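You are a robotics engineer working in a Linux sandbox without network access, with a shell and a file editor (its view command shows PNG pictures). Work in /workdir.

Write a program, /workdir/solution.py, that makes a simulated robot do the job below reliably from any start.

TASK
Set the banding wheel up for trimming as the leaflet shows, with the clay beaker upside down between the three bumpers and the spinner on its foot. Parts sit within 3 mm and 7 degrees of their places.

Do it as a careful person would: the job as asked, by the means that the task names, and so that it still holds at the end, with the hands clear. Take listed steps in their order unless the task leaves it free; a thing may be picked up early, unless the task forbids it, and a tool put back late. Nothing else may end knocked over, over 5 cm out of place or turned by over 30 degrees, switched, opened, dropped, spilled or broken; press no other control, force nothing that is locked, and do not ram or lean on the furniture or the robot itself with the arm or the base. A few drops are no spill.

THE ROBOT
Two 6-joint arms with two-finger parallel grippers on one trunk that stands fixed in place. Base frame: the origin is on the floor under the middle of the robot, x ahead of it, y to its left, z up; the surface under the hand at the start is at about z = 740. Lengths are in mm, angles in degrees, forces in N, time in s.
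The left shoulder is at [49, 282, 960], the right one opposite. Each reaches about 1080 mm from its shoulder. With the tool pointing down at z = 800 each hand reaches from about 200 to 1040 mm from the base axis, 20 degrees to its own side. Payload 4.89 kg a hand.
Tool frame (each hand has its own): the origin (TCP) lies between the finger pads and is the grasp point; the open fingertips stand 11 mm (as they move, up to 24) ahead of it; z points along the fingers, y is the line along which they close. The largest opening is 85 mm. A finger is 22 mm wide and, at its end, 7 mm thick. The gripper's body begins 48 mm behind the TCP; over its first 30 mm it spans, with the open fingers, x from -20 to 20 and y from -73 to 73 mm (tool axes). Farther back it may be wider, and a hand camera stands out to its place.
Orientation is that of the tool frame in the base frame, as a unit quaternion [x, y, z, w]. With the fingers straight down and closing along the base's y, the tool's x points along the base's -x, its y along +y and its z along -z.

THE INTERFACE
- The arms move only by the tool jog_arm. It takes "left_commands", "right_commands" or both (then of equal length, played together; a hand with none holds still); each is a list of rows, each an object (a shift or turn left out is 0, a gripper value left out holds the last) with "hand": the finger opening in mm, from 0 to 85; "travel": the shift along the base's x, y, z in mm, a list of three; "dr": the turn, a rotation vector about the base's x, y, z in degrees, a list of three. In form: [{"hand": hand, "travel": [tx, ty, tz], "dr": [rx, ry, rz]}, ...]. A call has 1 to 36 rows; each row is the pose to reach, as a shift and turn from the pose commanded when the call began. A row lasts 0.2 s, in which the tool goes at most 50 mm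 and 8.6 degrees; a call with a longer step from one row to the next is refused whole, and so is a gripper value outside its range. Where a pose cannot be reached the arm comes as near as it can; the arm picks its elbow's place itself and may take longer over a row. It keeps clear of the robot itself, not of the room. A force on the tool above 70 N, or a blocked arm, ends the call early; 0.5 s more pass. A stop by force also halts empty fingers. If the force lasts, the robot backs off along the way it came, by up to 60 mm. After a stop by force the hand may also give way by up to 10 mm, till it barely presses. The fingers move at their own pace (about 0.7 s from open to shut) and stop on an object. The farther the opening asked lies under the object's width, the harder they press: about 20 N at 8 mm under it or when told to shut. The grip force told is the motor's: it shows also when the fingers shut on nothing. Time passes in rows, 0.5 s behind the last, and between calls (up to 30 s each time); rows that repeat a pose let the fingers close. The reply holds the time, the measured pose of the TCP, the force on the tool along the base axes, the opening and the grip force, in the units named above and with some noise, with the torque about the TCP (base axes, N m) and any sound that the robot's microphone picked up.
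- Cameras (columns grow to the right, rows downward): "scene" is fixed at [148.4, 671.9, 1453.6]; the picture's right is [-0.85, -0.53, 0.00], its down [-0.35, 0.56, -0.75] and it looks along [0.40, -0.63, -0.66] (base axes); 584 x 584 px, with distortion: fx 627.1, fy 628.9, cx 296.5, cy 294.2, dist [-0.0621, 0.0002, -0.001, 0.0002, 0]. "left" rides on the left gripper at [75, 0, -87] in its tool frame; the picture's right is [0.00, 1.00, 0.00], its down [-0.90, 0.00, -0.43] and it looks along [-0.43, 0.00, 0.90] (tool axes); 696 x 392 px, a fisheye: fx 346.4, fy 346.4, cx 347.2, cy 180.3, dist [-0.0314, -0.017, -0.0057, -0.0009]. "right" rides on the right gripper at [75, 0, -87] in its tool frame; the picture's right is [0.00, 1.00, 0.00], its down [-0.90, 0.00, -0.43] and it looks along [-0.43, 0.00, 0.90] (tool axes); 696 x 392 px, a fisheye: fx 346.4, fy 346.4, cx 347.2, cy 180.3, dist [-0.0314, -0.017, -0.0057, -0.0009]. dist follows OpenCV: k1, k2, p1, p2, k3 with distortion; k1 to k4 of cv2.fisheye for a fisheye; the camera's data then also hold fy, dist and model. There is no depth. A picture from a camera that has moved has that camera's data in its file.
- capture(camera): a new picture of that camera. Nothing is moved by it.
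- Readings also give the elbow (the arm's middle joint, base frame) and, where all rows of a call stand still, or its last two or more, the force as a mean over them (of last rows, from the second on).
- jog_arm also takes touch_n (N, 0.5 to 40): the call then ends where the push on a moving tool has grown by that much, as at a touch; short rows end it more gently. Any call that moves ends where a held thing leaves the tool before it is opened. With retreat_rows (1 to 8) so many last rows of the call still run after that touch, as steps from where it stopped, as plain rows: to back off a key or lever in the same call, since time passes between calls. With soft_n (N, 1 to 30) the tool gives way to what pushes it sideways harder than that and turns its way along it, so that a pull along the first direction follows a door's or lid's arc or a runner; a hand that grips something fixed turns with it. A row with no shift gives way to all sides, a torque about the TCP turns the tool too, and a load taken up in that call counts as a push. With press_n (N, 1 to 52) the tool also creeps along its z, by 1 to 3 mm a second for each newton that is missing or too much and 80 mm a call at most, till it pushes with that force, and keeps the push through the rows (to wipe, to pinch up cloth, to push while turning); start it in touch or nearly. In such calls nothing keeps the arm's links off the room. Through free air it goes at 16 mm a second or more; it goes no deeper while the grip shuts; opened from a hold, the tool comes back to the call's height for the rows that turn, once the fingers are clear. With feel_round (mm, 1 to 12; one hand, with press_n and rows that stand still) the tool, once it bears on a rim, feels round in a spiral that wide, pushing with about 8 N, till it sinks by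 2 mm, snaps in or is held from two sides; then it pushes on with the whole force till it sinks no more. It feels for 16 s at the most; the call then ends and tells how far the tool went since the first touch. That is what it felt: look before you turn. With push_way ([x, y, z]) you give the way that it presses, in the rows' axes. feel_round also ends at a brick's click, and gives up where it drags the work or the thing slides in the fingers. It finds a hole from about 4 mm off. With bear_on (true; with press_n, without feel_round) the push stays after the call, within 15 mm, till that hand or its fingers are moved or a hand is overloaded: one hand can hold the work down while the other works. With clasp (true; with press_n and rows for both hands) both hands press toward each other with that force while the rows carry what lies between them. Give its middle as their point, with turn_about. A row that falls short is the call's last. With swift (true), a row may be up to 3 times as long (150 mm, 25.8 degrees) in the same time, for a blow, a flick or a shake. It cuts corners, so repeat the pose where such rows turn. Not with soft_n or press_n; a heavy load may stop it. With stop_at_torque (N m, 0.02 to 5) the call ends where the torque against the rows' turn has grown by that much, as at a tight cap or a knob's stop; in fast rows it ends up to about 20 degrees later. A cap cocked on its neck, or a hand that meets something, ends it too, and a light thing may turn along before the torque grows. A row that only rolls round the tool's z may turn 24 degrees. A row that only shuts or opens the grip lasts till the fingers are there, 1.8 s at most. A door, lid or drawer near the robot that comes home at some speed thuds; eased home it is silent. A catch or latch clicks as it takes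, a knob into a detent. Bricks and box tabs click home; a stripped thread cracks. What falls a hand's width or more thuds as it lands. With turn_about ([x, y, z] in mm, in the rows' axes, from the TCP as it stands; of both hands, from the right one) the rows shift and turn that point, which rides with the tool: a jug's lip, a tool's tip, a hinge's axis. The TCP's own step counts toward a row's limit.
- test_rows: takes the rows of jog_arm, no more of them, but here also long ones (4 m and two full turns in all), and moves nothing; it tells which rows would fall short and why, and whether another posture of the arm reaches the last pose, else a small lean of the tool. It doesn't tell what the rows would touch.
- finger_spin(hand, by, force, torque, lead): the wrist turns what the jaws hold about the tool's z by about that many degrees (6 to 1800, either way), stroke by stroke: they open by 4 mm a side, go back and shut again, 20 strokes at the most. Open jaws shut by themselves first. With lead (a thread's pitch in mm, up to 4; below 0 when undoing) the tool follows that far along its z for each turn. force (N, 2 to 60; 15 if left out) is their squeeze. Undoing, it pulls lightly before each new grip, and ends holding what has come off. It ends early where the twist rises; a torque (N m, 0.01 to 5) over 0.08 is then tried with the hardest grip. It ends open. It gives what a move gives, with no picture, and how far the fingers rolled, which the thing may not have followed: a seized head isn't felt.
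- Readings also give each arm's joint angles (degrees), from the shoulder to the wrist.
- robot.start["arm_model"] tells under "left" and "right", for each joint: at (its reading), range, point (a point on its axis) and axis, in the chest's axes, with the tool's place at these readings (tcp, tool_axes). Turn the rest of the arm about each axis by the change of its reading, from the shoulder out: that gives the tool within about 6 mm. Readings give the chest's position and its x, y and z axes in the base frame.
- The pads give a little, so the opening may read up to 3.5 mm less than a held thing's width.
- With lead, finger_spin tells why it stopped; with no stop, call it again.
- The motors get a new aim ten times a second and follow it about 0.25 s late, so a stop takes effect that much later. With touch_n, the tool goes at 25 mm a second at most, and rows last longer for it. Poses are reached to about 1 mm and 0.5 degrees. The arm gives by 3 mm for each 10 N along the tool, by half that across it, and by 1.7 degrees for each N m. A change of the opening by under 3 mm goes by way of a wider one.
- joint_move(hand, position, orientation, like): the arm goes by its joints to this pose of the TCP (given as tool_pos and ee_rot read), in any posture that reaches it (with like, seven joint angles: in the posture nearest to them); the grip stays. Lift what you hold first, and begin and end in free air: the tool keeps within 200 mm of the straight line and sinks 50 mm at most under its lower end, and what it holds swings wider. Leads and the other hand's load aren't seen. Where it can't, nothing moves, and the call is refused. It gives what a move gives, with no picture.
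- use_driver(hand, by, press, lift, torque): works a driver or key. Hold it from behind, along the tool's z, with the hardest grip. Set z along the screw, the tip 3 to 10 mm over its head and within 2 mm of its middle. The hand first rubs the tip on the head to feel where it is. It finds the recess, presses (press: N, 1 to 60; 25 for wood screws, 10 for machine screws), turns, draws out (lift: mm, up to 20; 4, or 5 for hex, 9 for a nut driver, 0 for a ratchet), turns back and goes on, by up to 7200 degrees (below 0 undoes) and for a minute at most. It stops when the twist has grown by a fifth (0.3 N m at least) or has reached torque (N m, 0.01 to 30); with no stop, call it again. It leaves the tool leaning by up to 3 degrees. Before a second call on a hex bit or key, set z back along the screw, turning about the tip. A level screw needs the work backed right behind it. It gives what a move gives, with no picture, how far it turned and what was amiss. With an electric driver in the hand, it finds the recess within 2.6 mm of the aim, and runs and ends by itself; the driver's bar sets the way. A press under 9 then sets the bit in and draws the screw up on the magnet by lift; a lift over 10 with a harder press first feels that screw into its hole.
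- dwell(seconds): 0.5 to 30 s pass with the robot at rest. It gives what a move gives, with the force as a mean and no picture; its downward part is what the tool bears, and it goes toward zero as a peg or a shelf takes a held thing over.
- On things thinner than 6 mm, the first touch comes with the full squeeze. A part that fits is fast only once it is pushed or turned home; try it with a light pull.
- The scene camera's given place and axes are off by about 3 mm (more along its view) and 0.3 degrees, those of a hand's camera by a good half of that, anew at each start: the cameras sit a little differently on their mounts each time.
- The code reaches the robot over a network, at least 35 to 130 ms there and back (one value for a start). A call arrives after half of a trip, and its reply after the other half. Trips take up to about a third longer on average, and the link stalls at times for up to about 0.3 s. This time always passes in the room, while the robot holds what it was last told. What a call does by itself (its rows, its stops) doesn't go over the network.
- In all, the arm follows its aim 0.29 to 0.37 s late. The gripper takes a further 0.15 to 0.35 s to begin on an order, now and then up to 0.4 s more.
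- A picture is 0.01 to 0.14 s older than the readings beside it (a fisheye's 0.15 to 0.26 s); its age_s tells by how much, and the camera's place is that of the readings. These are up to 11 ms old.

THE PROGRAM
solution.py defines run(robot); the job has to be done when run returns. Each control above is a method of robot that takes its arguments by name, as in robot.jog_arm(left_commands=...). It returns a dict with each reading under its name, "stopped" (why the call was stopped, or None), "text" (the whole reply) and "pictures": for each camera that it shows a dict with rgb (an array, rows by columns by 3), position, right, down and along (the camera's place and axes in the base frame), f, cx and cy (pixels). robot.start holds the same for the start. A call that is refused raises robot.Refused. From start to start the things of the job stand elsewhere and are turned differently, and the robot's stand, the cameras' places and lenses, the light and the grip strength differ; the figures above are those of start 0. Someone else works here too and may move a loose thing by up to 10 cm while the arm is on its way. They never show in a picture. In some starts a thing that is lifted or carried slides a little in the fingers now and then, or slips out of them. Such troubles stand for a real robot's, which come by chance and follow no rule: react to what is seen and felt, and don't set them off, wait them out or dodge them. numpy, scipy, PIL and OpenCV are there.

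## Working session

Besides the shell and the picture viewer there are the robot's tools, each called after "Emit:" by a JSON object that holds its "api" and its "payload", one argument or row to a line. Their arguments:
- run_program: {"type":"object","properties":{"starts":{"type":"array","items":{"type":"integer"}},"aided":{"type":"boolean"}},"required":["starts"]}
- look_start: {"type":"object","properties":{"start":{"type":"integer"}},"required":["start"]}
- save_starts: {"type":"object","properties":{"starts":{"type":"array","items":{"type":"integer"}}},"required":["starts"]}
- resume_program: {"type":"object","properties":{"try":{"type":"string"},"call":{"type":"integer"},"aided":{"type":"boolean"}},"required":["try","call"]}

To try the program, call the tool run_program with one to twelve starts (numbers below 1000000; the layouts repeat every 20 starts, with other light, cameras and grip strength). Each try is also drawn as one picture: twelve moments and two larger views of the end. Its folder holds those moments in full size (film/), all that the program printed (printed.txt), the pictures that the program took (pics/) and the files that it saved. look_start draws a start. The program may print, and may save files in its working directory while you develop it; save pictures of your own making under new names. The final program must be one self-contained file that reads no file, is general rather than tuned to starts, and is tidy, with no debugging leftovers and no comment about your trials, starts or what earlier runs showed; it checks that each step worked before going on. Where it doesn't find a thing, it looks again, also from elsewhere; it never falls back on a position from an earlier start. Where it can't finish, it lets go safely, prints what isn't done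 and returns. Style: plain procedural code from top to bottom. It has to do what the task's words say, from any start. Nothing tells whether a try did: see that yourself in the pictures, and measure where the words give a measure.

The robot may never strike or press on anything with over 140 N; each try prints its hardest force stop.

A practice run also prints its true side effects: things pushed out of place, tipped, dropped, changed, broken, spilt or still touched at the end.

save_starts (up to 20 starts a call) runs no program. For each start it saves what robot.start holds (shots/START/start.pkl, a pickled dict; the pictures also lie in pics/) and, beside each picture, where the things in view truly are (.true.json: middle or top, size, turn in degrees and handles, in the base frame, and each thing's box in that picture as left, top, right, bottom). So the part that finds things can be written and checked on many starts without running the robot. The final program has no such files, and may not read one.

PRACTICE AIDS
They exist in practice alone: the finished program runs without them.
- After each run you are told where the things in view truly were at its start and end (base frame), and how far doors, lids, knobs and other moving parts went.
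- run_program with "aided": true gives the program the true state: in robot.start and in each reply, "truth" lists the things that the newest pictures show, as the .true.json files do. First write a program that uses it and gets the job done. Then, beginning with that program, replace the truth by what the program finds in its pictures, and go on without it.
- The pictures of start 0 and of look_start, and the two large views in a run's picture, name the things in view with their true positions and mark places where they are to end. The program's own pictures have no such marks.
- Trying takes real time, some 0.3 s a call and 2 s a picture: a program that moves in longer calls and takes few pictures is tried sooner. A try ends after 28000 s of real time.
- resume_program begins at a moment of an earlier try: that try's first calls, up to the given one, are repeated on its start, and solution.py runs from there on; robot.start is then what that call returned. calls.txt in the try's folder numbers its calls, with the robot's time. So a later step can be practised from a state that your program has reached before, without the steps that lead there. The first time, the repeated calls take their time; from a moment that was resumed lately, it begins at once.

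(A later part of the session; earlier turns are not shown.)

```bash
cd /workdir && cat src/f_*.py; cat dev/tail.py dev/build.py dev/ed.py
```

```text
# ---------------------------------------------------------------- picking up

# How a part is gripped from above: (width between the pads, opening, fingertips above its foot).
GRIP = {"pan": (43, 62, 11), "bearing": (32, 50, 3), "head": (53.5, 60, 20), "pin": (12, 30, 12),
        "bat": (59.5, 77, 1), "post": (14, 32, 12), "bumper": (28, 46, 3), "beaker": (56, 76, 42),
        "spinner": (31, 48, 5.5)}
# Parts gripped off their middle: (distance from the axis, its angle to the closing line's normal, yaws).
OFF_CENTRE = {"head": (11.5, 0, THIRDS), "bat": (47.7, 90, range(0, 360, 15))}


def with_corner_at(point, yaw, pitch, width):
    """The tool pose in which the lowest edge of the shut fingertips lies at this point."""
    tool = tool_at(point, yaw, pitch)
    return shifted(tool, -tool[:3, :3] @ (11 * np.sign(pitch), 0, fingertip(width)))


def grasps(part, tipping):
    """Tool poses in which a part may be gripped as it rests; with tipping, so that it can be stood up."""
    name, pose = part["name"], part["pose"]
    width, _, rise = GRIP[name]
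    foot, options = pose[:3, 3], []
    if name in OFF_CENTRE:
        distance, angle, yaws = OFF_CENTRE[name]
        for yaw in yaws:
            point = foot + distance * heading(yaw_of(pose) + yaw) + rise * UP
            options += [with_corner_at(point, yaw_of(pose) + yaw + angle + flip, 0, width) for flip in (0, 180)]
    elif tilt_of(pose) < 10:
        for yaw in range(0, 360, 15):
            for pitch in (0,) if name == "pan" else (0, -20):
                point = foot + rise * UP - 4 * np.sign(pitch) * heading(yaw)
                options.append(with_corner_at(point, yaw, pitch, width))
    else:
        footward = np.degrees(np.arctan2(-pose[1, 2], -pose[0, 2]))
        if name in SLENDER and tipping:
            for yaw, pitch in ((footward, 35), (footward + 180, -55)):
                point = apply(pose, (0, 0, 3 + 22 * np.cos(np.radians(pitch))))
                options.append(with_corner_at((*point[:2], lowest(name, pose) + 1.5), yaw, pitch, width))
        else:
            point = apply(pose, (0, 0, 16)) if name in SLENDER else middle(name, pose)
            for z in (max(point[2] - 6, lowest(name, pose) + 1.5), point[2] - 0.2):
                options += [with_corner_at((*point[:2], z), footward + flip, 0, width) for flip in (0, 180)]
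            options = options[:2] if name in SLENDER else options
    return options


def rated_grasps(job, part, tipping, parts):
    """(cost, hand, number in the list of grasps), the best first."""
    opening = GRIP[part["name"]][1]
    rated = []
    for hand in SIDE:
        detour = 0.03 * max(0, -SIDE[hand] * part["pose"][1, 3]) + 4 * (hand != job["hand"])
        for number, tool in enumerate(grasps(part, tipping)):
            rated.append((awkwardness(job, hand, tool, opening, parts) + detour, hand, number))
    return sorted(entry for entry in rated if entry[0] < np.inf)


def align(job, hand, goal, point, tolerance):
    """Shift the tool until a point of it lies, seen from above, where it does in the goal pose.

    The arm ignores shifts under a millimetre, so each is made on the way up and down again.
    """
    for _ in range(3):
        tool = tool_of(job, hand)
        miss = apply(goal, point) - apply(tool, point)
        if np.hypot(*miss[:2]) < tolerance and abs(miss[2]) < 1.2:
            break
        move(job, hand, [shifted(tool, miss + 3 * UP), shifted(tool, miss)], rest=1)


def pick(job, part, tipping=False):
    """Grip a part and lift it clear."""
    name = part["name"]
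    width, opening, _ = GRIP[name]
    options = rated_grasps(job, part, tipping, but(job, part))
    if not options or options[0][0] > HOPELESS:
        raise RuntimeError(f"there is no room to grip the {name}")
    _, hand, number = options[0]
    grasp = grasps(part, tipping)[number]
    top = 2 * middle(name, part["pose"])[2] - lowest(name, part["pose"])
    lift = (top + 18 - apply(grasp, gripper_points(opening))[:, 2].min()) * UP
    travel(job, hand, shifted(grasp, lift), opening)
    for reach in (9, 3):
        if not confirm(job, part, [look(job, hand)], reach):
            part["score"] = 0.0
            raise RuntimeError(f"the {name} is not where it was")
        grasp = min(grasps(part, tipping), key=lambda tool: np.linalg.norm((tool - grasp) * (100, 100, 100, 1)))
        if flat_distance(grasp[:3, 3], tool_of(job, hand)[:3, 3]) < 2:
            break
        move(job, hand, [shifted(grasp, lift)])
    if move(job, hand, [grasp], step=5, touch=6) and tool_of(job, hand)[2, 3] > grasp[2, 3] + 2.5:
        part["score"] = 0.0
        raise RuntimeError(f"the fingers met something on their way down to the {name}")
    if confirm(job, part, [look(job, hand)], 2):
        grasp = min(grasps(part, tipping), key=lambda tool: np.linalg.norm((tool - grasp) * (100, 100, 100, 1)))
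    align(job, hand, grasp, (0, 0, 20), 1.0)
    set_fingers(job, hand, width - 8 if name == "beaker" else 0)
    if not width - 4 < gap_of(job, hand) < width + 3:
        part["score"] = 0.0
        raise RuntimeError(f"the fingers did not close on the {name}")
    held = inverse(tool_of(job, hand)) @ part["pose"]
    if name not in OFF_CENTRE:
        held = shifted(held, (0, -middle(name, held)[1], 0))
    job["hold"] = {"hand": hand, "part": part, "pose": held, "gap": gap_of(job, hand)}
    move(job, hand, [shifted(tool_of(job, hand), 24 * UP)], step=8, rest=0)
    track(job, look(job, hand))


def track(job, view):
    """Bring the held part's pose in the fingers up to date from a picture."""
    hold, tool = job["hold"], view["tool"]
    part, axes = hold["part"], view["tool"][:3, :3]
    name, pose = part["name"], tool @ hold["pose"]
    spin = 1 if name in HOLES else 0
    best, best_score = fit_pose([view], name, pose, (0.5, 0.5, 0.1, 0.3, 0.5, spin), axes=axes)
    if best_score < (0.22 if name in SLENDER else FOUND):
        tried, handicap = [], 0.1
        for pitch in range(-30, 31, 6):
            turned = tool @ pose_at((0, 0, 18), (0, pitch, 0)) @ pose_at((0, 0, -18)) @ hold["pose"]
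            tried.append(best_of([view], name, slid(turned, 9, 1, axes.T[[0, 2]] * ((0.5,), (1,)))))
        for start, _ in sorted(tried, key=lambda entry: -entry[1])[:3]:
            pose, score = fit_pose([view], name, start, (1, 0.5, 2, 1, 4, 2 * spin), axes=axes)
            if score > best_score + handicap:
                best, best_score, handicap = pose, score, 0
    part["pose"], part["score"] = best, max(best_score, 0.01)
    hold["pose"] = inverse(tool) @ part["pose"]


# ---------------------------------------------------------------- putting down

def best_seat(job, seats):
    """Of these poses for the held part, the one that suits the hand best."""
    hold = job["hold"]
    opening = GRIP[hold["part"]["name"]][1]
    costs = [awkwardness(job, hold["hand"], seat @ inverse(hold["pose"]), opening, but(job, hold["part"])) for seat in seats]
    return seats[int(np.argmin(costs))], min(costs)


def open_spots(job, part, hand, margin):
    """Places on the bare table with this much room round the part, the nearest to it first."""
    name = part["name"]
    stand = next(other for other in job["parts"] if other["name"] == "stand")
    area = ~near(~job["maps"]["bare"] | ~free_of(but(job, part)), RADIUS[name] + margin)
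    area &= ~disc(stand["pose"][:3, 3], RADIUS["pan"] + RADIUS[name] + 55) & (job["maps"]["from tall"] > RADIUS[name] + 60)
    area &= disc(SHOULDER[hand], 800) & ~disc(SHOULDER[hand], 300) & (MAP_X[:, None] > 300)
    places = table_grid(TABLE)[::10, ::10][area[::10, ::10]]
    return places[np.linalg.norm(places - part["pose"][:3, 3], axis=1).argsort()]


def let_go(job):
    """Open the fingers and draw them straight up."""
    hold, job["hold"] = job["hold"], None
    hand, part = hold["hand"], hold["part"]
    tool = tool_of(job, hand)
    part["pose"] = tool @ hold["pose"]
    set_fingers(job, hand, GRIP[part["name"]][1])
    move(job, hand, [shifted(tool, 20 * UP)], step=7, rest=0)
    move(job, hand, [shifted(tool, 55 * UP)], opening=GRIP[part["name"]][1])


def set_down(job, lying=False):
    """Put the held part on a free spot of the table: upright, or lying crosswise to the arm."""
    hold = job["hold"]
    hand, part = hold["hand"], hold["part"]
    name, options = part["name"], []
    for margin in (70, 45, 25) if lying else (40, 20):
        for place in open_spots(job, part, hand, margin)[::3][:8]:
            if lying:
                seats = [pose_at(place + RADIUS[name] * UP, 90 * heading(bearing_of(hand, place) + flip)) for flip in (0, 180)]
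                seats = [pose for seat in seats for pose in spun(seat, range(0, 360, 5))]
                seats = [seat for seat in seats if tilt_of(seat @ inverse(hold["pose"])) > 177]
            else:
                seats = [upright(place, TABLE, yaw) for yaw in range(0, 360, 20)]
            options.append(best_seat(job, seats))
    if not options:
        raise RuntimeError(f"there is no free spot for the {name}")
    seat, _ = min(options, key=lambda entry: round(entry[1] / 4))
    travel(job, hand, shifted(seat @ inverse(hold["pose"]), 25 * UP))
    track(job, look(job, hand))
    tool = seat @ inverse(hold["pose"])
    move(job, hand, [shifted(tool, 10 * UP)], rest=1)
    if not move(job, hand, [shifted(tool, -16 * UP)], step=1.5, touch=2.5):
        raise RuntimeError(f"the {name} did not reach the table")
    let_go(job)
    part["pose"] = seat
    if not confirm(job, part, [look(job, hand)], 5):
        inspect(job, part)


def make_ready(job, part):
    """See to it that a part is found and stands upright."""
    for _ in range(4):
        if part["score"] < (SURE if tilt_of(part["pose"]) > 10 else FOUND):
            inspect(job, part)
        if tilt_of(part["pose"]) < 10:
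            return
        options = rated_grasps(job, part, True, but(job, part))
        tipping = part["name"] not in SLENDER or bool(options and options[0][0] < 32)
        pick(job, part, tipping)
        set_down(job, lying=not tipping)
    raise RuntimeError(f"the {part['name']} does not stay upright")


# ---------------------------------------------------------------- building up the wheel

# Where a part goes: (its base, distance from the base's axis, first angle, height of its foot, depth of the fit).
SEATS = {"pan": ("stand", 0, 0, 20, 63), "bearing": ("pan", 0, 0, 30, 33), "head": ("pan", 0, 0, 42, 21),
         "pin": ("head", PIN_CIRCLE, 0, 23, 9), "bat": ("head", 0, 0, 32, 16),
         "post": ("bat", POST_CIRCLE, 60, 1, 9), "bumper": ("bat", POST_CIRCLE, 60, 24, 20),
         "beaker": ("bat", 0, 0, 10, 34), "spinner": ("beaker", 0, 0, 62, 4)}
BULKY = ("pan", "head", "bat")


def mounted(job, name):
    return [part for part in job["parts"] if part["name"] == name and part["done"]]


def free_seats(job, name):
    """The poses that a part of this kind may take on the wheel."""
    base, distance, angle, height, _ = SEATS[name]
    base_pose = mounted(job, base)[0]["pose"]
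    seats = []
    for third in THIRDS if distance else (0,):
        foot = apply(base_pose, distance * heading(angle + third) + height * UP)
        if all(flat_distance(foot, other["pose"][:3, 3]) > 20 for other in mounted(job, name)):
            yaws = THIRDS if name == "bat" else range(0, 360, 15)
            seats += [upright(foot, foot[2], yaw_of(base_pose) + yaw) for yaw in yaws]
    return seats


def nearest(poses, pose):
    return min(poses, key=lambda other: np.linalg.norm((other - pose) * (20, 20, 20, 1)))


def insert(job):
    """Bring the held part into its seat; it is let go only once it has sunk in."""
    hold = job["hold"]
    hand, part = hold["hand"], hold["part"]
    name = part["name"]
    base, depth = mounted(job, SEATS[name][0])[0], SEATS[name][4]
    seat, _ = best_seat(job, free_seats(job, name))
    travel(job, hand, shifted(seat, (depth + 16) * UP) @ inverse(hold["pose"]))
    for attempt in range(5):
        view = look(job, hand)
        track(job, view)
        if name not in BULKY and not confirm(job, base, [view], 3):
            base["score"] = 0.0
            raise RuntimeError(f"the {base['name']} is not where it was")
        seat = nearest(free_seats(job, name), seat)
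        aim = shifted(seat, (0.7 if name in SLENDER else 1.3) * (attempt > 1) * heading(120 * attempt)) @ inverse(hold["pose"])
        move(job, hand, [shifted(aim, (depth + 3) * UP)], step=8)
        align(job, hand, shifted(aim, (depth + 3) * UP), hold["pose"][:3, 3], 0.5)
        for force in (4, 10):
            tool = tool_of(job, hand)
            above = (tool @ hold["pose"])[2, 3] - seat[2, 3]
            move(job, hand, [shifted(tool, -(above + 5) * UP)], step=2.5, touch=force)
            above = (tool_of(job, hand) @ hold["pose"])[2, 3] - seat[2, 3]
            if above < 1.5 or above > depth - 0.8:
                break
        if -2.5 < above < 1.5:
            let_go(job)
            part["pose"] = seat
            return
        move(job, hand, [shifted(tool_of(job, hand), (depth + 16 - above) * UP)], step=8)
    raise RuntimeError(f"the {name} does not go into its seat")


def fit_part(job, name):
    """One step of the leaflet: fetch a part of this kind, seat it and see that it sits there."""
    loose = [part for part in job["parts"] if part["name"] == name and not part["done"]]
    base = mounted(job, SEATS[name][0])[0]
    part = min(loose, key=lambda part: (part["score"] == 0, hand_for(job, part["pose"][:3, 3]) != job["hand"],
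                                        flat_distance(part["pose"][:3, 3], base["pose"][:3, 3])))
    if base["score"] == 0:
        inspect(job, base)
    make_ready(job, part)
    if name == "pan":
        clear_round_stand(job)
    if name in BULKY:
        centre = middle(base["name"], base["pose"])
        if not confirm(job, base, look_at(job, hand_for(job, part["pose"][:3, 3]), centre, 200, (0,)), 6):
            base["score"] = 0.0
            raise RuntimeError(f"the {base['name']} is not where it was")
    pick(job, part)
    insert(job)
    seat, hand = part["pose"], job["hand"]
    seen = confirm(job, part, [look(job, hand)], 2)
    seen = seen or confirm(job, part, look_at(job, hand, middle(name, seat), 150 + RADIUS[name], (-45, 45)), 2)
    if not seen or flat_distance(part["pose"][:3, 3], seat[:3, 3]) > 3.5:
        part["score"] = 0.0
        raise RuntimeError(f"the {name} does not show in its seat")
    part["done"] = True


def clear_round_stand(job):
    """Move away what would be under the pan, or out of the fingers' reach beside the wheel."""
    stand = mounted(job, "stand")[0]
    inspect(job, stand)
    wheel = [{"name": name, "pose": shifted(stand["pose"], rise * UP)} for name, rise in (("pan", 20), ("head", 62), ("bat", 100))]
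    for part in job["parts"]:
        name = part["name"]
        if part["done"] or name == "pan" or part["score"] == 0:
            continue
        make_ready(job, part)
        distance = flat_distance(part["pose"][:3, 3], stand["pose"][:3, 3])
        if distance > RADIUS["pan"] + RADIUS[name] + 70:
            continue
        later = wheel[:1] if name in ("bearing", "head") else wheel
        now, then = [rated_grasps(job, part, False, but(job, part) + more)[0][0] for more in ([], later)]
        if distance < RADIUS["pan"] + RADIUS[name] + 3 or then > max(now + 3, 20):
            pick(job, part)
            set_down(job)


def recover(job):
    """After a mishap: put down what is held, and lift the hand clear."""
    hand = job["hand"]
    if hand:
        tool = tool_of(job, hand)
        if not job["hold"] and gap_of(job, hand) < 25:
            set_fingers(job, hand, 30)
        move(job, hand, [shifted(tool, np.clip(TABLE + 200 - tool[2, 3], 1, 70) * UP)], step=12)
    if job["hold"]:
        set_down(job)


STEPS = ["pan", "bearing", "head"] + ["pin"] * 3 + ["bat"] + ["post"] * 3 + ["bumper"] * 3 + ["beaker", "spinner"]


def run(robot):
    job = {"robot": robot, "state": robot.start, "mount": {}, "white": {}, "maps": None, "parts": [],
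           "hand": None, "hold": None}
    steps, setbacks = list(STEPS), 0
    survey(job)
    while steps and setbacks < 6:
        try:
            if setbacks:
                recover(job)
            fit_part(job, steps[0])
            steps, setbacks = steps[1:], 0
        except (RuntimeError, robot.Refused) as trouble:
            print("Trying again:", trouble)
            setbacks += 1
    if steps:
        recover(job)
    park(job)
    print("Not done: " + ", ".join(steps) if steps else "The wheel is set up.")


# ======== development wrapper (not part of the final program)
import json as _json, time as _time, traceback as _tb, sys as _sys
cv2.setNumThreads(1)
_D={'log':[],'truth':None,'depth':0,'job':None}
_N={'wheel stand':'stand','splash pan':'pan','thrust bearing':'bearing','banding wheel head':'head','wheel bat':'bat','bat pin':'pin','centring post':'post','rubber bumper':'bumper','clay beaker':'beaker','trimming spinner':'spinner'}
_out=open('trace.txt','w')
def _p(*a):
    j=_D['job']; print('%6.1f'%(j['state']['clock'] if j else 0),' '*_D['depth'],*a,file=_out,flush=True)
def _r(x,n=1): return np.round(np.asarray(x,float),n).tolist()
def _err(part):
    T=[t for t in _D['truth'] or [] if _N.get(t['name'])==part['name']]
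    m=middle(part['name'],part['pose']); s='%s@%s t%.0f s%.2f'%(part['name'],_r(m),tilt_of(part['pose']),part['score'])
    if T:
        t=min(T,key=lambda t:np.linalg.norm(m-t['centre'])); s+=' ERR%s T%s'%(_r(m-t['centre']),t['tilt'])
        if part['name'] in HOLES: s+=' dyaw%.1f'%wrap(yaw_of(part['pose'])-t['yaw']-90,120)
    return s
def snapshot(job,hand):
    r=job['robot'].capture(camera=hand); _D['truth']=r.get('truth'); st=job['state']
    f=_sys._getframe(1); tag=f.f_code.co_name; tag='survey' if tag=='sweep' else f.f_back.f_code.co_name
    e=dict(tag=tag,hand=hand,pos=st[hand+'_tool_pos'],quat=st[hand+'_ee_rot'],gap=st[hand+'_finger_gap'],truth=r.get('truth'),clock=st['clock'],
           parts=[(p['name'],_r(p['pose'],5),p['score'],p.get('done')) for p in job['parts']])
    if job['hold']: e['held']=[i for i,p in enumerate(job['parts']) if p is job['hold']['part']][0]; e['heldpose']=_r(job['hold']['pose'],5)
    if hand in job['white']: e['mount']=_r(job['mount'][hand],6); e['white']=_r(job['white'][hand],2)
    _D['log'].append(e); _D['n']=len(_D['log'])-1
    with open('log.jsonl','a') as o: o.write(_json.dumps(e)+'\n')
    return r['pictures'][hand],tool_of(job,hand),gap_of(job,hand)
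def _wrap(name,before=None,after=None):
    f=globals()[name]
    def g(*a,**k):
        if before: _p(name,before(*a,**k))
        _D['depth']+=1
        try: r=f(*a,**k)
        except Exception as e:
            if _D.get('exc') is not e: _D['exc']=e; _p('!!',name,repr(e))
            raise
        finally: _D['depth']-=1
        if after:
            s=after(r,*a,**k)
            if s: _p(name+':',s)
        return r
    globals()[name]=g
def _mv(r,job,hand,goals,opening=None,step=42,rest=2,touch=None):
    st=job['state']
    if touch or st['stopped']:
        h=job['hold']; t=tool_of(job,hand)
        return 'touch=%s -> %s at %s foot %s F%s gap %s %s'%(touch,r,_r(t[:3,3]),_r((t@h['pose'])[:3,3],2) if h else '',st[hand+'_contact_force'],st[hand+'_finger_gap'],(st['stopped'] or '')[:60])
_wrap('move',None,_mv)
_wrap('travel',lambda job,hand,goal,opening=None:'%s %s roll %.0f lean %.0f'%(hand,_r(goal[:3,3],0),roll_of(hand,goal),180-tilt_of(goal)))
_wrap('fit_part',lambda job,name:'======== '+name+' cpu %.0f'%_time.process_time())
for _n in ('pick','inspect','search'): _wrap(_n,lambda job,part,*a:_err(part),lambda r,job,part,*a:_err(part))
for _n in ('set_down','insert','recover','let_go'): _wrap(_n,lambda *a,**k:str(k or ''))
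_wrap('confirm',None,lambda r,job,part,views,reach:'#%d %s '%(_D['n'],r)+_err(part))
_wrap('spot',None,lambda r,job,part,*a:'#%d %s '%(_D['n'],r)+_err(part))
_wrap('track',None,lambda r,job,view:'#%d '%_D['n']+_err(job['hold']['part'])+' in hand %s axis %s gap %s'%(_r(job['hold']['pose'][:3,3],2),_r(np.degrees(job['hold']['pose'][:2,2])),gap_of(job,job['hold']['hand'])))
_wrap('align',None,lambda r,job,hand,goal,point,tol:str(_r(apply(goal,point)-apply(tool_of(job,hand),point),2))+' aim '+str(_r(apply(goal,point),2)))
_wrap('rated_grasps',None,lambda r,job,part,*a:part['name']+' '+str([(round(float(c),1),h[0],n) for c,h,n in r[:2]]))
def _sv(job): _D['job']=job; return ''
_wrap('survey',_sv,lambda r,job:'\n'+'\n'.join('      '+_err(p) for p in job['parts']))
_run=run
def run(robot):
    try: _run(robot)
    except Exception:
        _p(_tb.format_exc()); print(_tb.format_exc()[-600:])
import glob,sys
s='\n\n'.join(open(f).read() for f in sorted(glob.glob('/workdir/src/*.py')))
if 'final' not in sys.argv:
    s+=open('/workdir/dev/tail.py').read()
    for a in sys.argv[1:]: s+='\n'+a+'\n'
compile(s,'solution.py','exec'); open('/workdir/solution.py','w').write(s); print(len(s.splitlines()),'lines')
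def sub(f,a,b):
    import glob; f=glob.glob('/workdir/src/'+f+'*')[0]
    s=open(f).read(); assert s.count(a)==1,(f,a,s.count(a)); open(f,'w').write(s.replace(a,b))
def cut(f,a,b,new):
    import glob; f=glob.glob('/workdir/src/'+f+'*')[0]
    s=open(f).read(); i=s.index(a); j=s.index(b,i) if b else len(s); open(f,'w').write(s[:i]+new+s[j:])
```

View /workdir/start0/pics/000_scene.png

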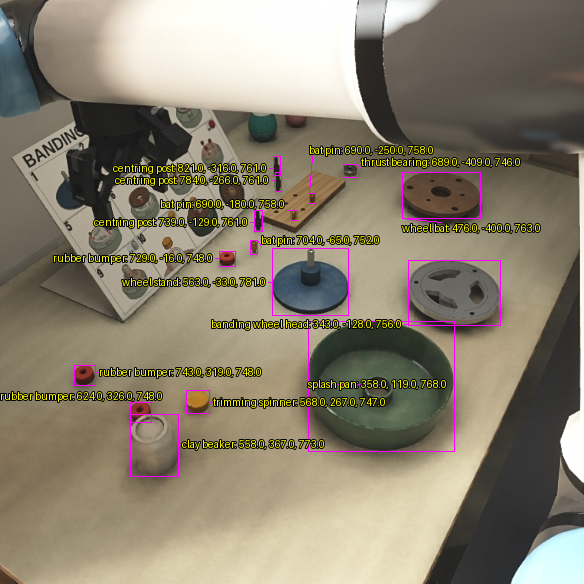

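```bash
cd /workdir && cat dev/data.py dev/find.py dev/findall.sh dev/show.py dev/tr.sh dev/trk.py; ls runs runs/016_start3 | head -70
```

```text
import sys, json, glob, os, time, pickle, numpy as np, cv2
from PIL import Image
from scipy.spatial.transform import Rotation
np.set_printoptions(suppress=True,linewidth=200,precision=2)
def module(files=None):
    g={}
    for f in sorted(glob.glob('/workdir/src/*.py')): exec(compile(open(f).read(),f,'exec'),g)
    return g
G=module()
globals().update({k:v for k,v in G.items() if not k.startswith('__')})
NAMES={'wheel stand':'stand','splash pan':'pan','thrust bearing':'bearing','banding wheel head':'head','wheel bat':'bat','bat pin':'pin','centring post':'post','rubber bumper':'bumper','clay beaker':'beaker','trimming spinner':'spinner'}
NOM=pose_at((75.13,-0.03,-87.57),(-19.99,-20,88.37))
def loadpic(f):
    c=json.load(open(f[:-4]+'.json')); c['rgb']=np.array(Image.open(f).convert('RGB')); return c
def toolpose(p,q):
    T=np.eye(4); T[:3,:3]=Rotation.from_quat(q).as_matrix(); T[:3,3]=p; return T
def entries(run):
    log=json.load(open(run+'/log.json')) if os.path.exists(run+'/log.json') else [json.loads(l) for l in open(run+'/log.jsonl')]
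    fs=[f for f in sorted(glob.glob(run+'/pics/*.png'),key=lambda f:int(os.path.basename(f).split('_')[0])) if not os.path.basename(f).startswith('000') and 'scene' not in f]
    for e,f in zip(log,fs): e['file']=f
    return log
def view_of(e,mount=None,white=None):
    pic=loadpic(e['file'])
    if mount is None: mount=np.array(e['mount']) if 'mount' in e else NOM
    if white is None and e.get('white') is not None: white=np.array(e['white'],np.float32)
    v=make_view(pic,toolpose(e['pos'],e['quat']),e['gap'],mount,white); v['e']=e; v['rgb']=pic['rgb']
    return v
def tpose(t):
    n=NAMES[t['name']]; c=np.array(t['centre'],float)
    if t['tilt']<10: return upright(c,round(c[2]-HEIGHT[n]/2+0.01) if abs(c[2]-HEIGHT[n]/2-740)>1 else 740,t['yaw']+90)
    return None
def draw(view,things,s=1,others=(),img=None,col=(255,0,255)):
    im=cv2.resize(view['rgb'].astype(np.uint8),None,fx=s,fy=s,interpolation=cv2.INTER_CUBIC) if img is None else img
    for n,p in things:
        uv,_=in_picture(view,p,visible_edges(view,n,p,others))
        for u in uv[sample(view['clear'],uv)>0.99]:
            x,y=np.round((u+0.5)*s-0.5).astype(int)
            if 0<=y<im.shape[0]-1 and 0<=x<im.shape[1]-1: im[y:y+1+(s>2),x:x+1+(s>2)]=col
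    return im
def crop(view,im,P,half,s):
    u=(project(view,np.array(P,float))+0.5)*s; h=int(half*s)
    im=np.pad(im,((h,h),(h,h),(0,0))); x,y=np.clip(u.astype(int),0,[im.shape[1]-2*h,im.shape[0]-2*h])
    return im[y:y+2*h,x:x+2*h][::-1,::-1]
def tile(ims,cols,f='/tmp/a.png'):
    h=max(i.shape[0] for i in ims)+2; w=max(i.shape[1] for i in ims)+2
    W=np.zeros((h*((len(ims)+cols-1)//cols),w*cols,3),np.uint8)
    for k,i in enumerate(ims): W[k//cols*h:k//cols*h+i.shape[0],k%cols*w:k%cols*w+i.shape[1]]=i
    Image.fromarray(W).save(f)
RUNS=sorted(glob.glob('/workdir/runs/009_*')+glob.glob('/workdir/runs/010_*')+['/workdir/runs/012_start4'])

def survey_views(r):
    L=[e for e in entries(r) if e['tag']=='survey']; M={}
    for h in('left','right'): M[h]=fit_mount([view_of(e) for e in L if e['hand']==h],NOM)[0]
    return L,[view_of(e,M[e['hand']]) for e in L],M
def job_at(run,n):
    run='/workdir/runs/'+run; L=entries(run); f=run+'/maps.pkl'
    if not os.path.exists(f): pickle.dump(take_stock(survey_views(run)[1][:12])[1],open(f,'wb'))
    e=L[n]
    return L,{'maps':pickle.load(open(f,'rb')),'hand':e['hand'],'hold':None,'parts':[dict(name=p[0],pose=np.array(p[1]),score=p[2],done=p[3]) for p in e['parts']]}
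def verbose_locate():
    f=G['locate']
    def g(views,name,place,levels,others=()):
        p,s=f(views,name,place,levels,others); print('   locate',place,levels,'->',None if p is None else (middle(name,p).round(1),round(tilt_of(p))),round(s,2)); return p,s
    G['locate']=g
from data import *
cv2.setNumThreads(1)
k=int(sys.argv[1]); RS=sorted(glob.glob('/workdir/runs/'+sys.argv[2]+'*')) if len(sys.argv)>2 else RUNS
for r in RS[k::2]:
    L,V,M=survey_views(r); V=V[:12]; L=L[:12]
    T={}
    for e in L:
        for t in e['truth']:
            if t['name'] in NAMES: T[NAMES[t['name']],tuple(t['centre'])]=t
    t0=time.time(); s=''; parts,maps=take_stock(V)
    for n in COUNT:
        s+=' '+n[:4]+':'; F=[q for q in parts if q['name']==n]
        for q in F:
            p=q['pose']
            d,t=min([(np.linalg.norm(middle(n,p)-c),t) for (m,c),t in T.items() if m==n],key=lambda x:x[0])
            ok=d<2.5 and abs(tilt_of(p)-t['tilt'])<8 and (n not in HOLES or abs(wrap(yaw_of(p)-t['yaw']-90,120))<2)
            s+=('%d'%(q['score']*100))+('' if ok else '(d%d t%d/%d)'%(d,tilt_of(p),t['tilt']))+','
        if len(F)<COUNT[n]: s+='MISSING'
    print(r[-7:],'%ds'%(time.time()-t0),s,flush=True)
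    im=np.zeros(maps['bare'].shape+(3,),np.uint8); im[maps['bare']]=200; im[maps['board']]=(200,120,0); im[maps['tall']]=(200,0,0)
    for q in parts: im[disc(middle(q['name'],q['pose']),RADIUS[q['name']])]=(0,80,255)
    cv2.imwrite('/tmp/map_%s.png'%r.split('start')[1],cv2.resize(im[::-1,::-1,::-1],None,fx=.5,fy=.5,interpolation=cv2.INTER_AREA))
cd /workdir/dev; export OMP_NUM_THREADS=1; rm -f /tmp/map_*.png; (python3 find.py 0 $1 > /tmp/f0.txt 2>&1 & python3 find.py 1 $1 > /tmp/f1.txt 2>&1; wait); cat /tmp/f0.txt /tmp/f1.txt
python3 -c "
from data import *
tile([np.array(Image.open(f)) for f in sorted(glob.glob('/tmp/map_*.png'),key=lambda f:int(f[9:-4]))],5)"
# usage: show.py RUN n[:name,name] ...  -> pictures with the program's next-known poses drawn in
from data import *
run='/workdir/runs/'+sys.argv[1]; L=entries(run); ims=[]
s=float(os.environ.get('S',1)); half=int(os.environ.get('H',0))
for a in sys.argv[2:]:
    n,_,names=a.partition(':'); n=int(n); e=L[n]; v=view_of(e); P=L[min(n+1,len(L)-1)]['parts'] if not os.environ.get('PRE') else e['parts']
    th=[(p[0],np.array(p[1])) for p in P]
    if 'held' in e: th[e['held']]=(th[e['held']][0],v['tool']@np.array((L[n+1] if n+1<len(L) and 'held' in L[n+1] and not os.environ.get('PRE') else e)['heldpose']))
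    im=cv2.resize(v['rgb'],None,fx=s,fy=s,interpolation=cv2.INTER_CUBIC)
    for i,(nm,p) in enumerate(th):
        if nm in names.split(','): draw(v,[(nm,p)],s,[t for j,t in enumerate(th) if j!=i and flat_distance(t[1][:3,3],p[:3,3])<120],im)
    ims.append(crop(v,im,apply(v['tool'],(0,0,30)),half,s) if half else im[::-1,::-1])
tile(ims,int(os.environ.get('C',2)))
# usage: tr.sh RUN from_time to_time [grep -v pattern]
awk -v a=$2 -v b=$3 '$1+0>=a && $1+0<=b' /workdir/runs/$1/trace.txt | grep -v -E "${4:-rated_grasps|travel}" | sed -E 's/stopped in row [0-9]+ \([a-z]+ hand\):.*//; s/, /,/g; s/ +/ /g' | cut -c1-170
# usage: trk.py RUNGLOB [names] : re-run track on logged pictures, from the logged prior
from data import *
for r in sorted(glob.glob('/workdir/runs/'+sys.argv[1])):
    for n,e in enumerate(entries(r)):
        if 'held' in e and (len(sys.argv)<3 or e['parts'][e['held']][0] in sys.argv[2]):
            name=e['parts'][e['held']][0]; v=view_of(e); part={'name':name}
            job={'hold':{'part':part,'pose':np.array(e['heldpose'])}}; track(job,v)
            t=min([t for t in e['truth'] if NAMES.get(t['name'])==name] or [None],key=lambda t:np.linalg.norm(middle(name,part['pose'])-t['centre']) if t else 0)
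            print(r[-10:],n,name,'s%.2f'%part['score'],'t%.0f'%tilt_of(part['pose']),(middle(name,part['pose'])-t['centre'],t['tilt']) if t else '')
runs:
002_start4
003_start4
004_start4
005_start2
006_start4
007_start4
008_start4
009_start2
009_start5
009_start7
009_start8
010_start0
010_start14
010_start15
010_start16
010_start17
010_start18
010_start19
010_start3
010_start6
010_start9
011_start4
012_start0
012_start4
013_start4
014_start4
015_start0
015_start3
015_start4
016_start0
016_start3
016_start4

runs/016_start3:
calls.txt
film
film.png
log.jsonl
maps.pkl
pics
printed.txt
solution.py
trace.txt
```

```bash
cd /workdir && grep -n -B4 -E "slipped" runs/01[3-6]*/trace.txt | cut -c1-220; tail -30 runs/016_start3/printed.txt | cut -c1-300
```

```text
runs/016_start3/trace.txt-57- 117.8    track: #22 bearing@[806.5, -309.6, 784.9] t0 s0.83 ERR[0.5, 0.4, -0.1] T0 in hand [0.23, -0.11, 26.65] axis [-0.6, 0.2] gap 31.8
runs/016_start3/trace.txt-58- 117.8   pick: bearing@[806.5, -309.6, 784.9] t0 s0.83 ERR[0.5, 0.4, -0.1] T0
runs/016_start3/trace.txt-59- 117.8   insert 
runs/016_start3/trace.txt-60- 117.8    travel right [571.0, -36.0, 866.0] roll 5 lean 1
runs/016_start3/trace.txt:61: 120.1      !! move RuntimeError('the bearing slipped out of the fingers')
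--
runs/016_start3/trace.txt-179- 298.4    track: #59 bat@[613.4, -462.1, 786.2] t0 s0.84 ERR[0.4, -0.1, 0.2] T0 dyaw0.2 in hand [1.08, 48.28, 19.98] axis [-0.1, -0.1] gap 59.7
runs/016_start3/trace.txt-180- 298.4   pick: bat@[613.4, -462.1, 786.2] t0 s0.84 ERR[0.4, -0.1, 0.2] T0 dyaw0.2
runs/016_start3/trace.txt-181- 298.4   insert 
runs/016_start3/trace.txt-182- 298.4    travel right [614.0, -60.0, 886.0] roll 37 lean 0
runs/016_start3/trace.txt:183: 300.6      !! move RuntimeError('the bat slipped out of the fingers')
--
runs/016_start3/trace.txt-301- 523.2    track: #96 post@[866.0, -360.4, 784.3] t0 s0.74 ERR[-0.0, -0.4, -0.7] T0 in hand [0.3, -0.06, 37.29] axis [0.0, -0.1] gap 14.3
runs/016_start3/trace.txt-302- 523.2   pick: post@[866.0, -360.4, 784.3] t0 s0.74 ERR[-0.0, -0.4, -0.7] T0
runs/016_start3/trace.txt-303- 523.2   insert 
runs/016_start3/trace.txt-304- 523.2    travel right [572.0, -79.0, 897.0] roll -6 lean 0
runs/016_start3/trace.txt:305: 526.8      !! move RuntimeError('the post slipped out of the fingers')
Trying again: the bearing slipped out of the fingers
Trying again: the bat slipped out of the fingers
Trying again: the bat does not go into its seat
Trying again: the post slipped out of the fingers
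Trying again: the post cannot be made out from close by
Trying again: the post cannot be made out from close by
Trying again: the right hand did not get where it was sent: stopped in row 3 (right hand): the force on the tool passed its limit at 70 N (the readings are from after the stop); the commanded pose is now the measured one
Trying again: the post is not where it was
Trying again: the post does not stay upright
Not done: post, bumper, bumper, bumper, beaker, spinner
```

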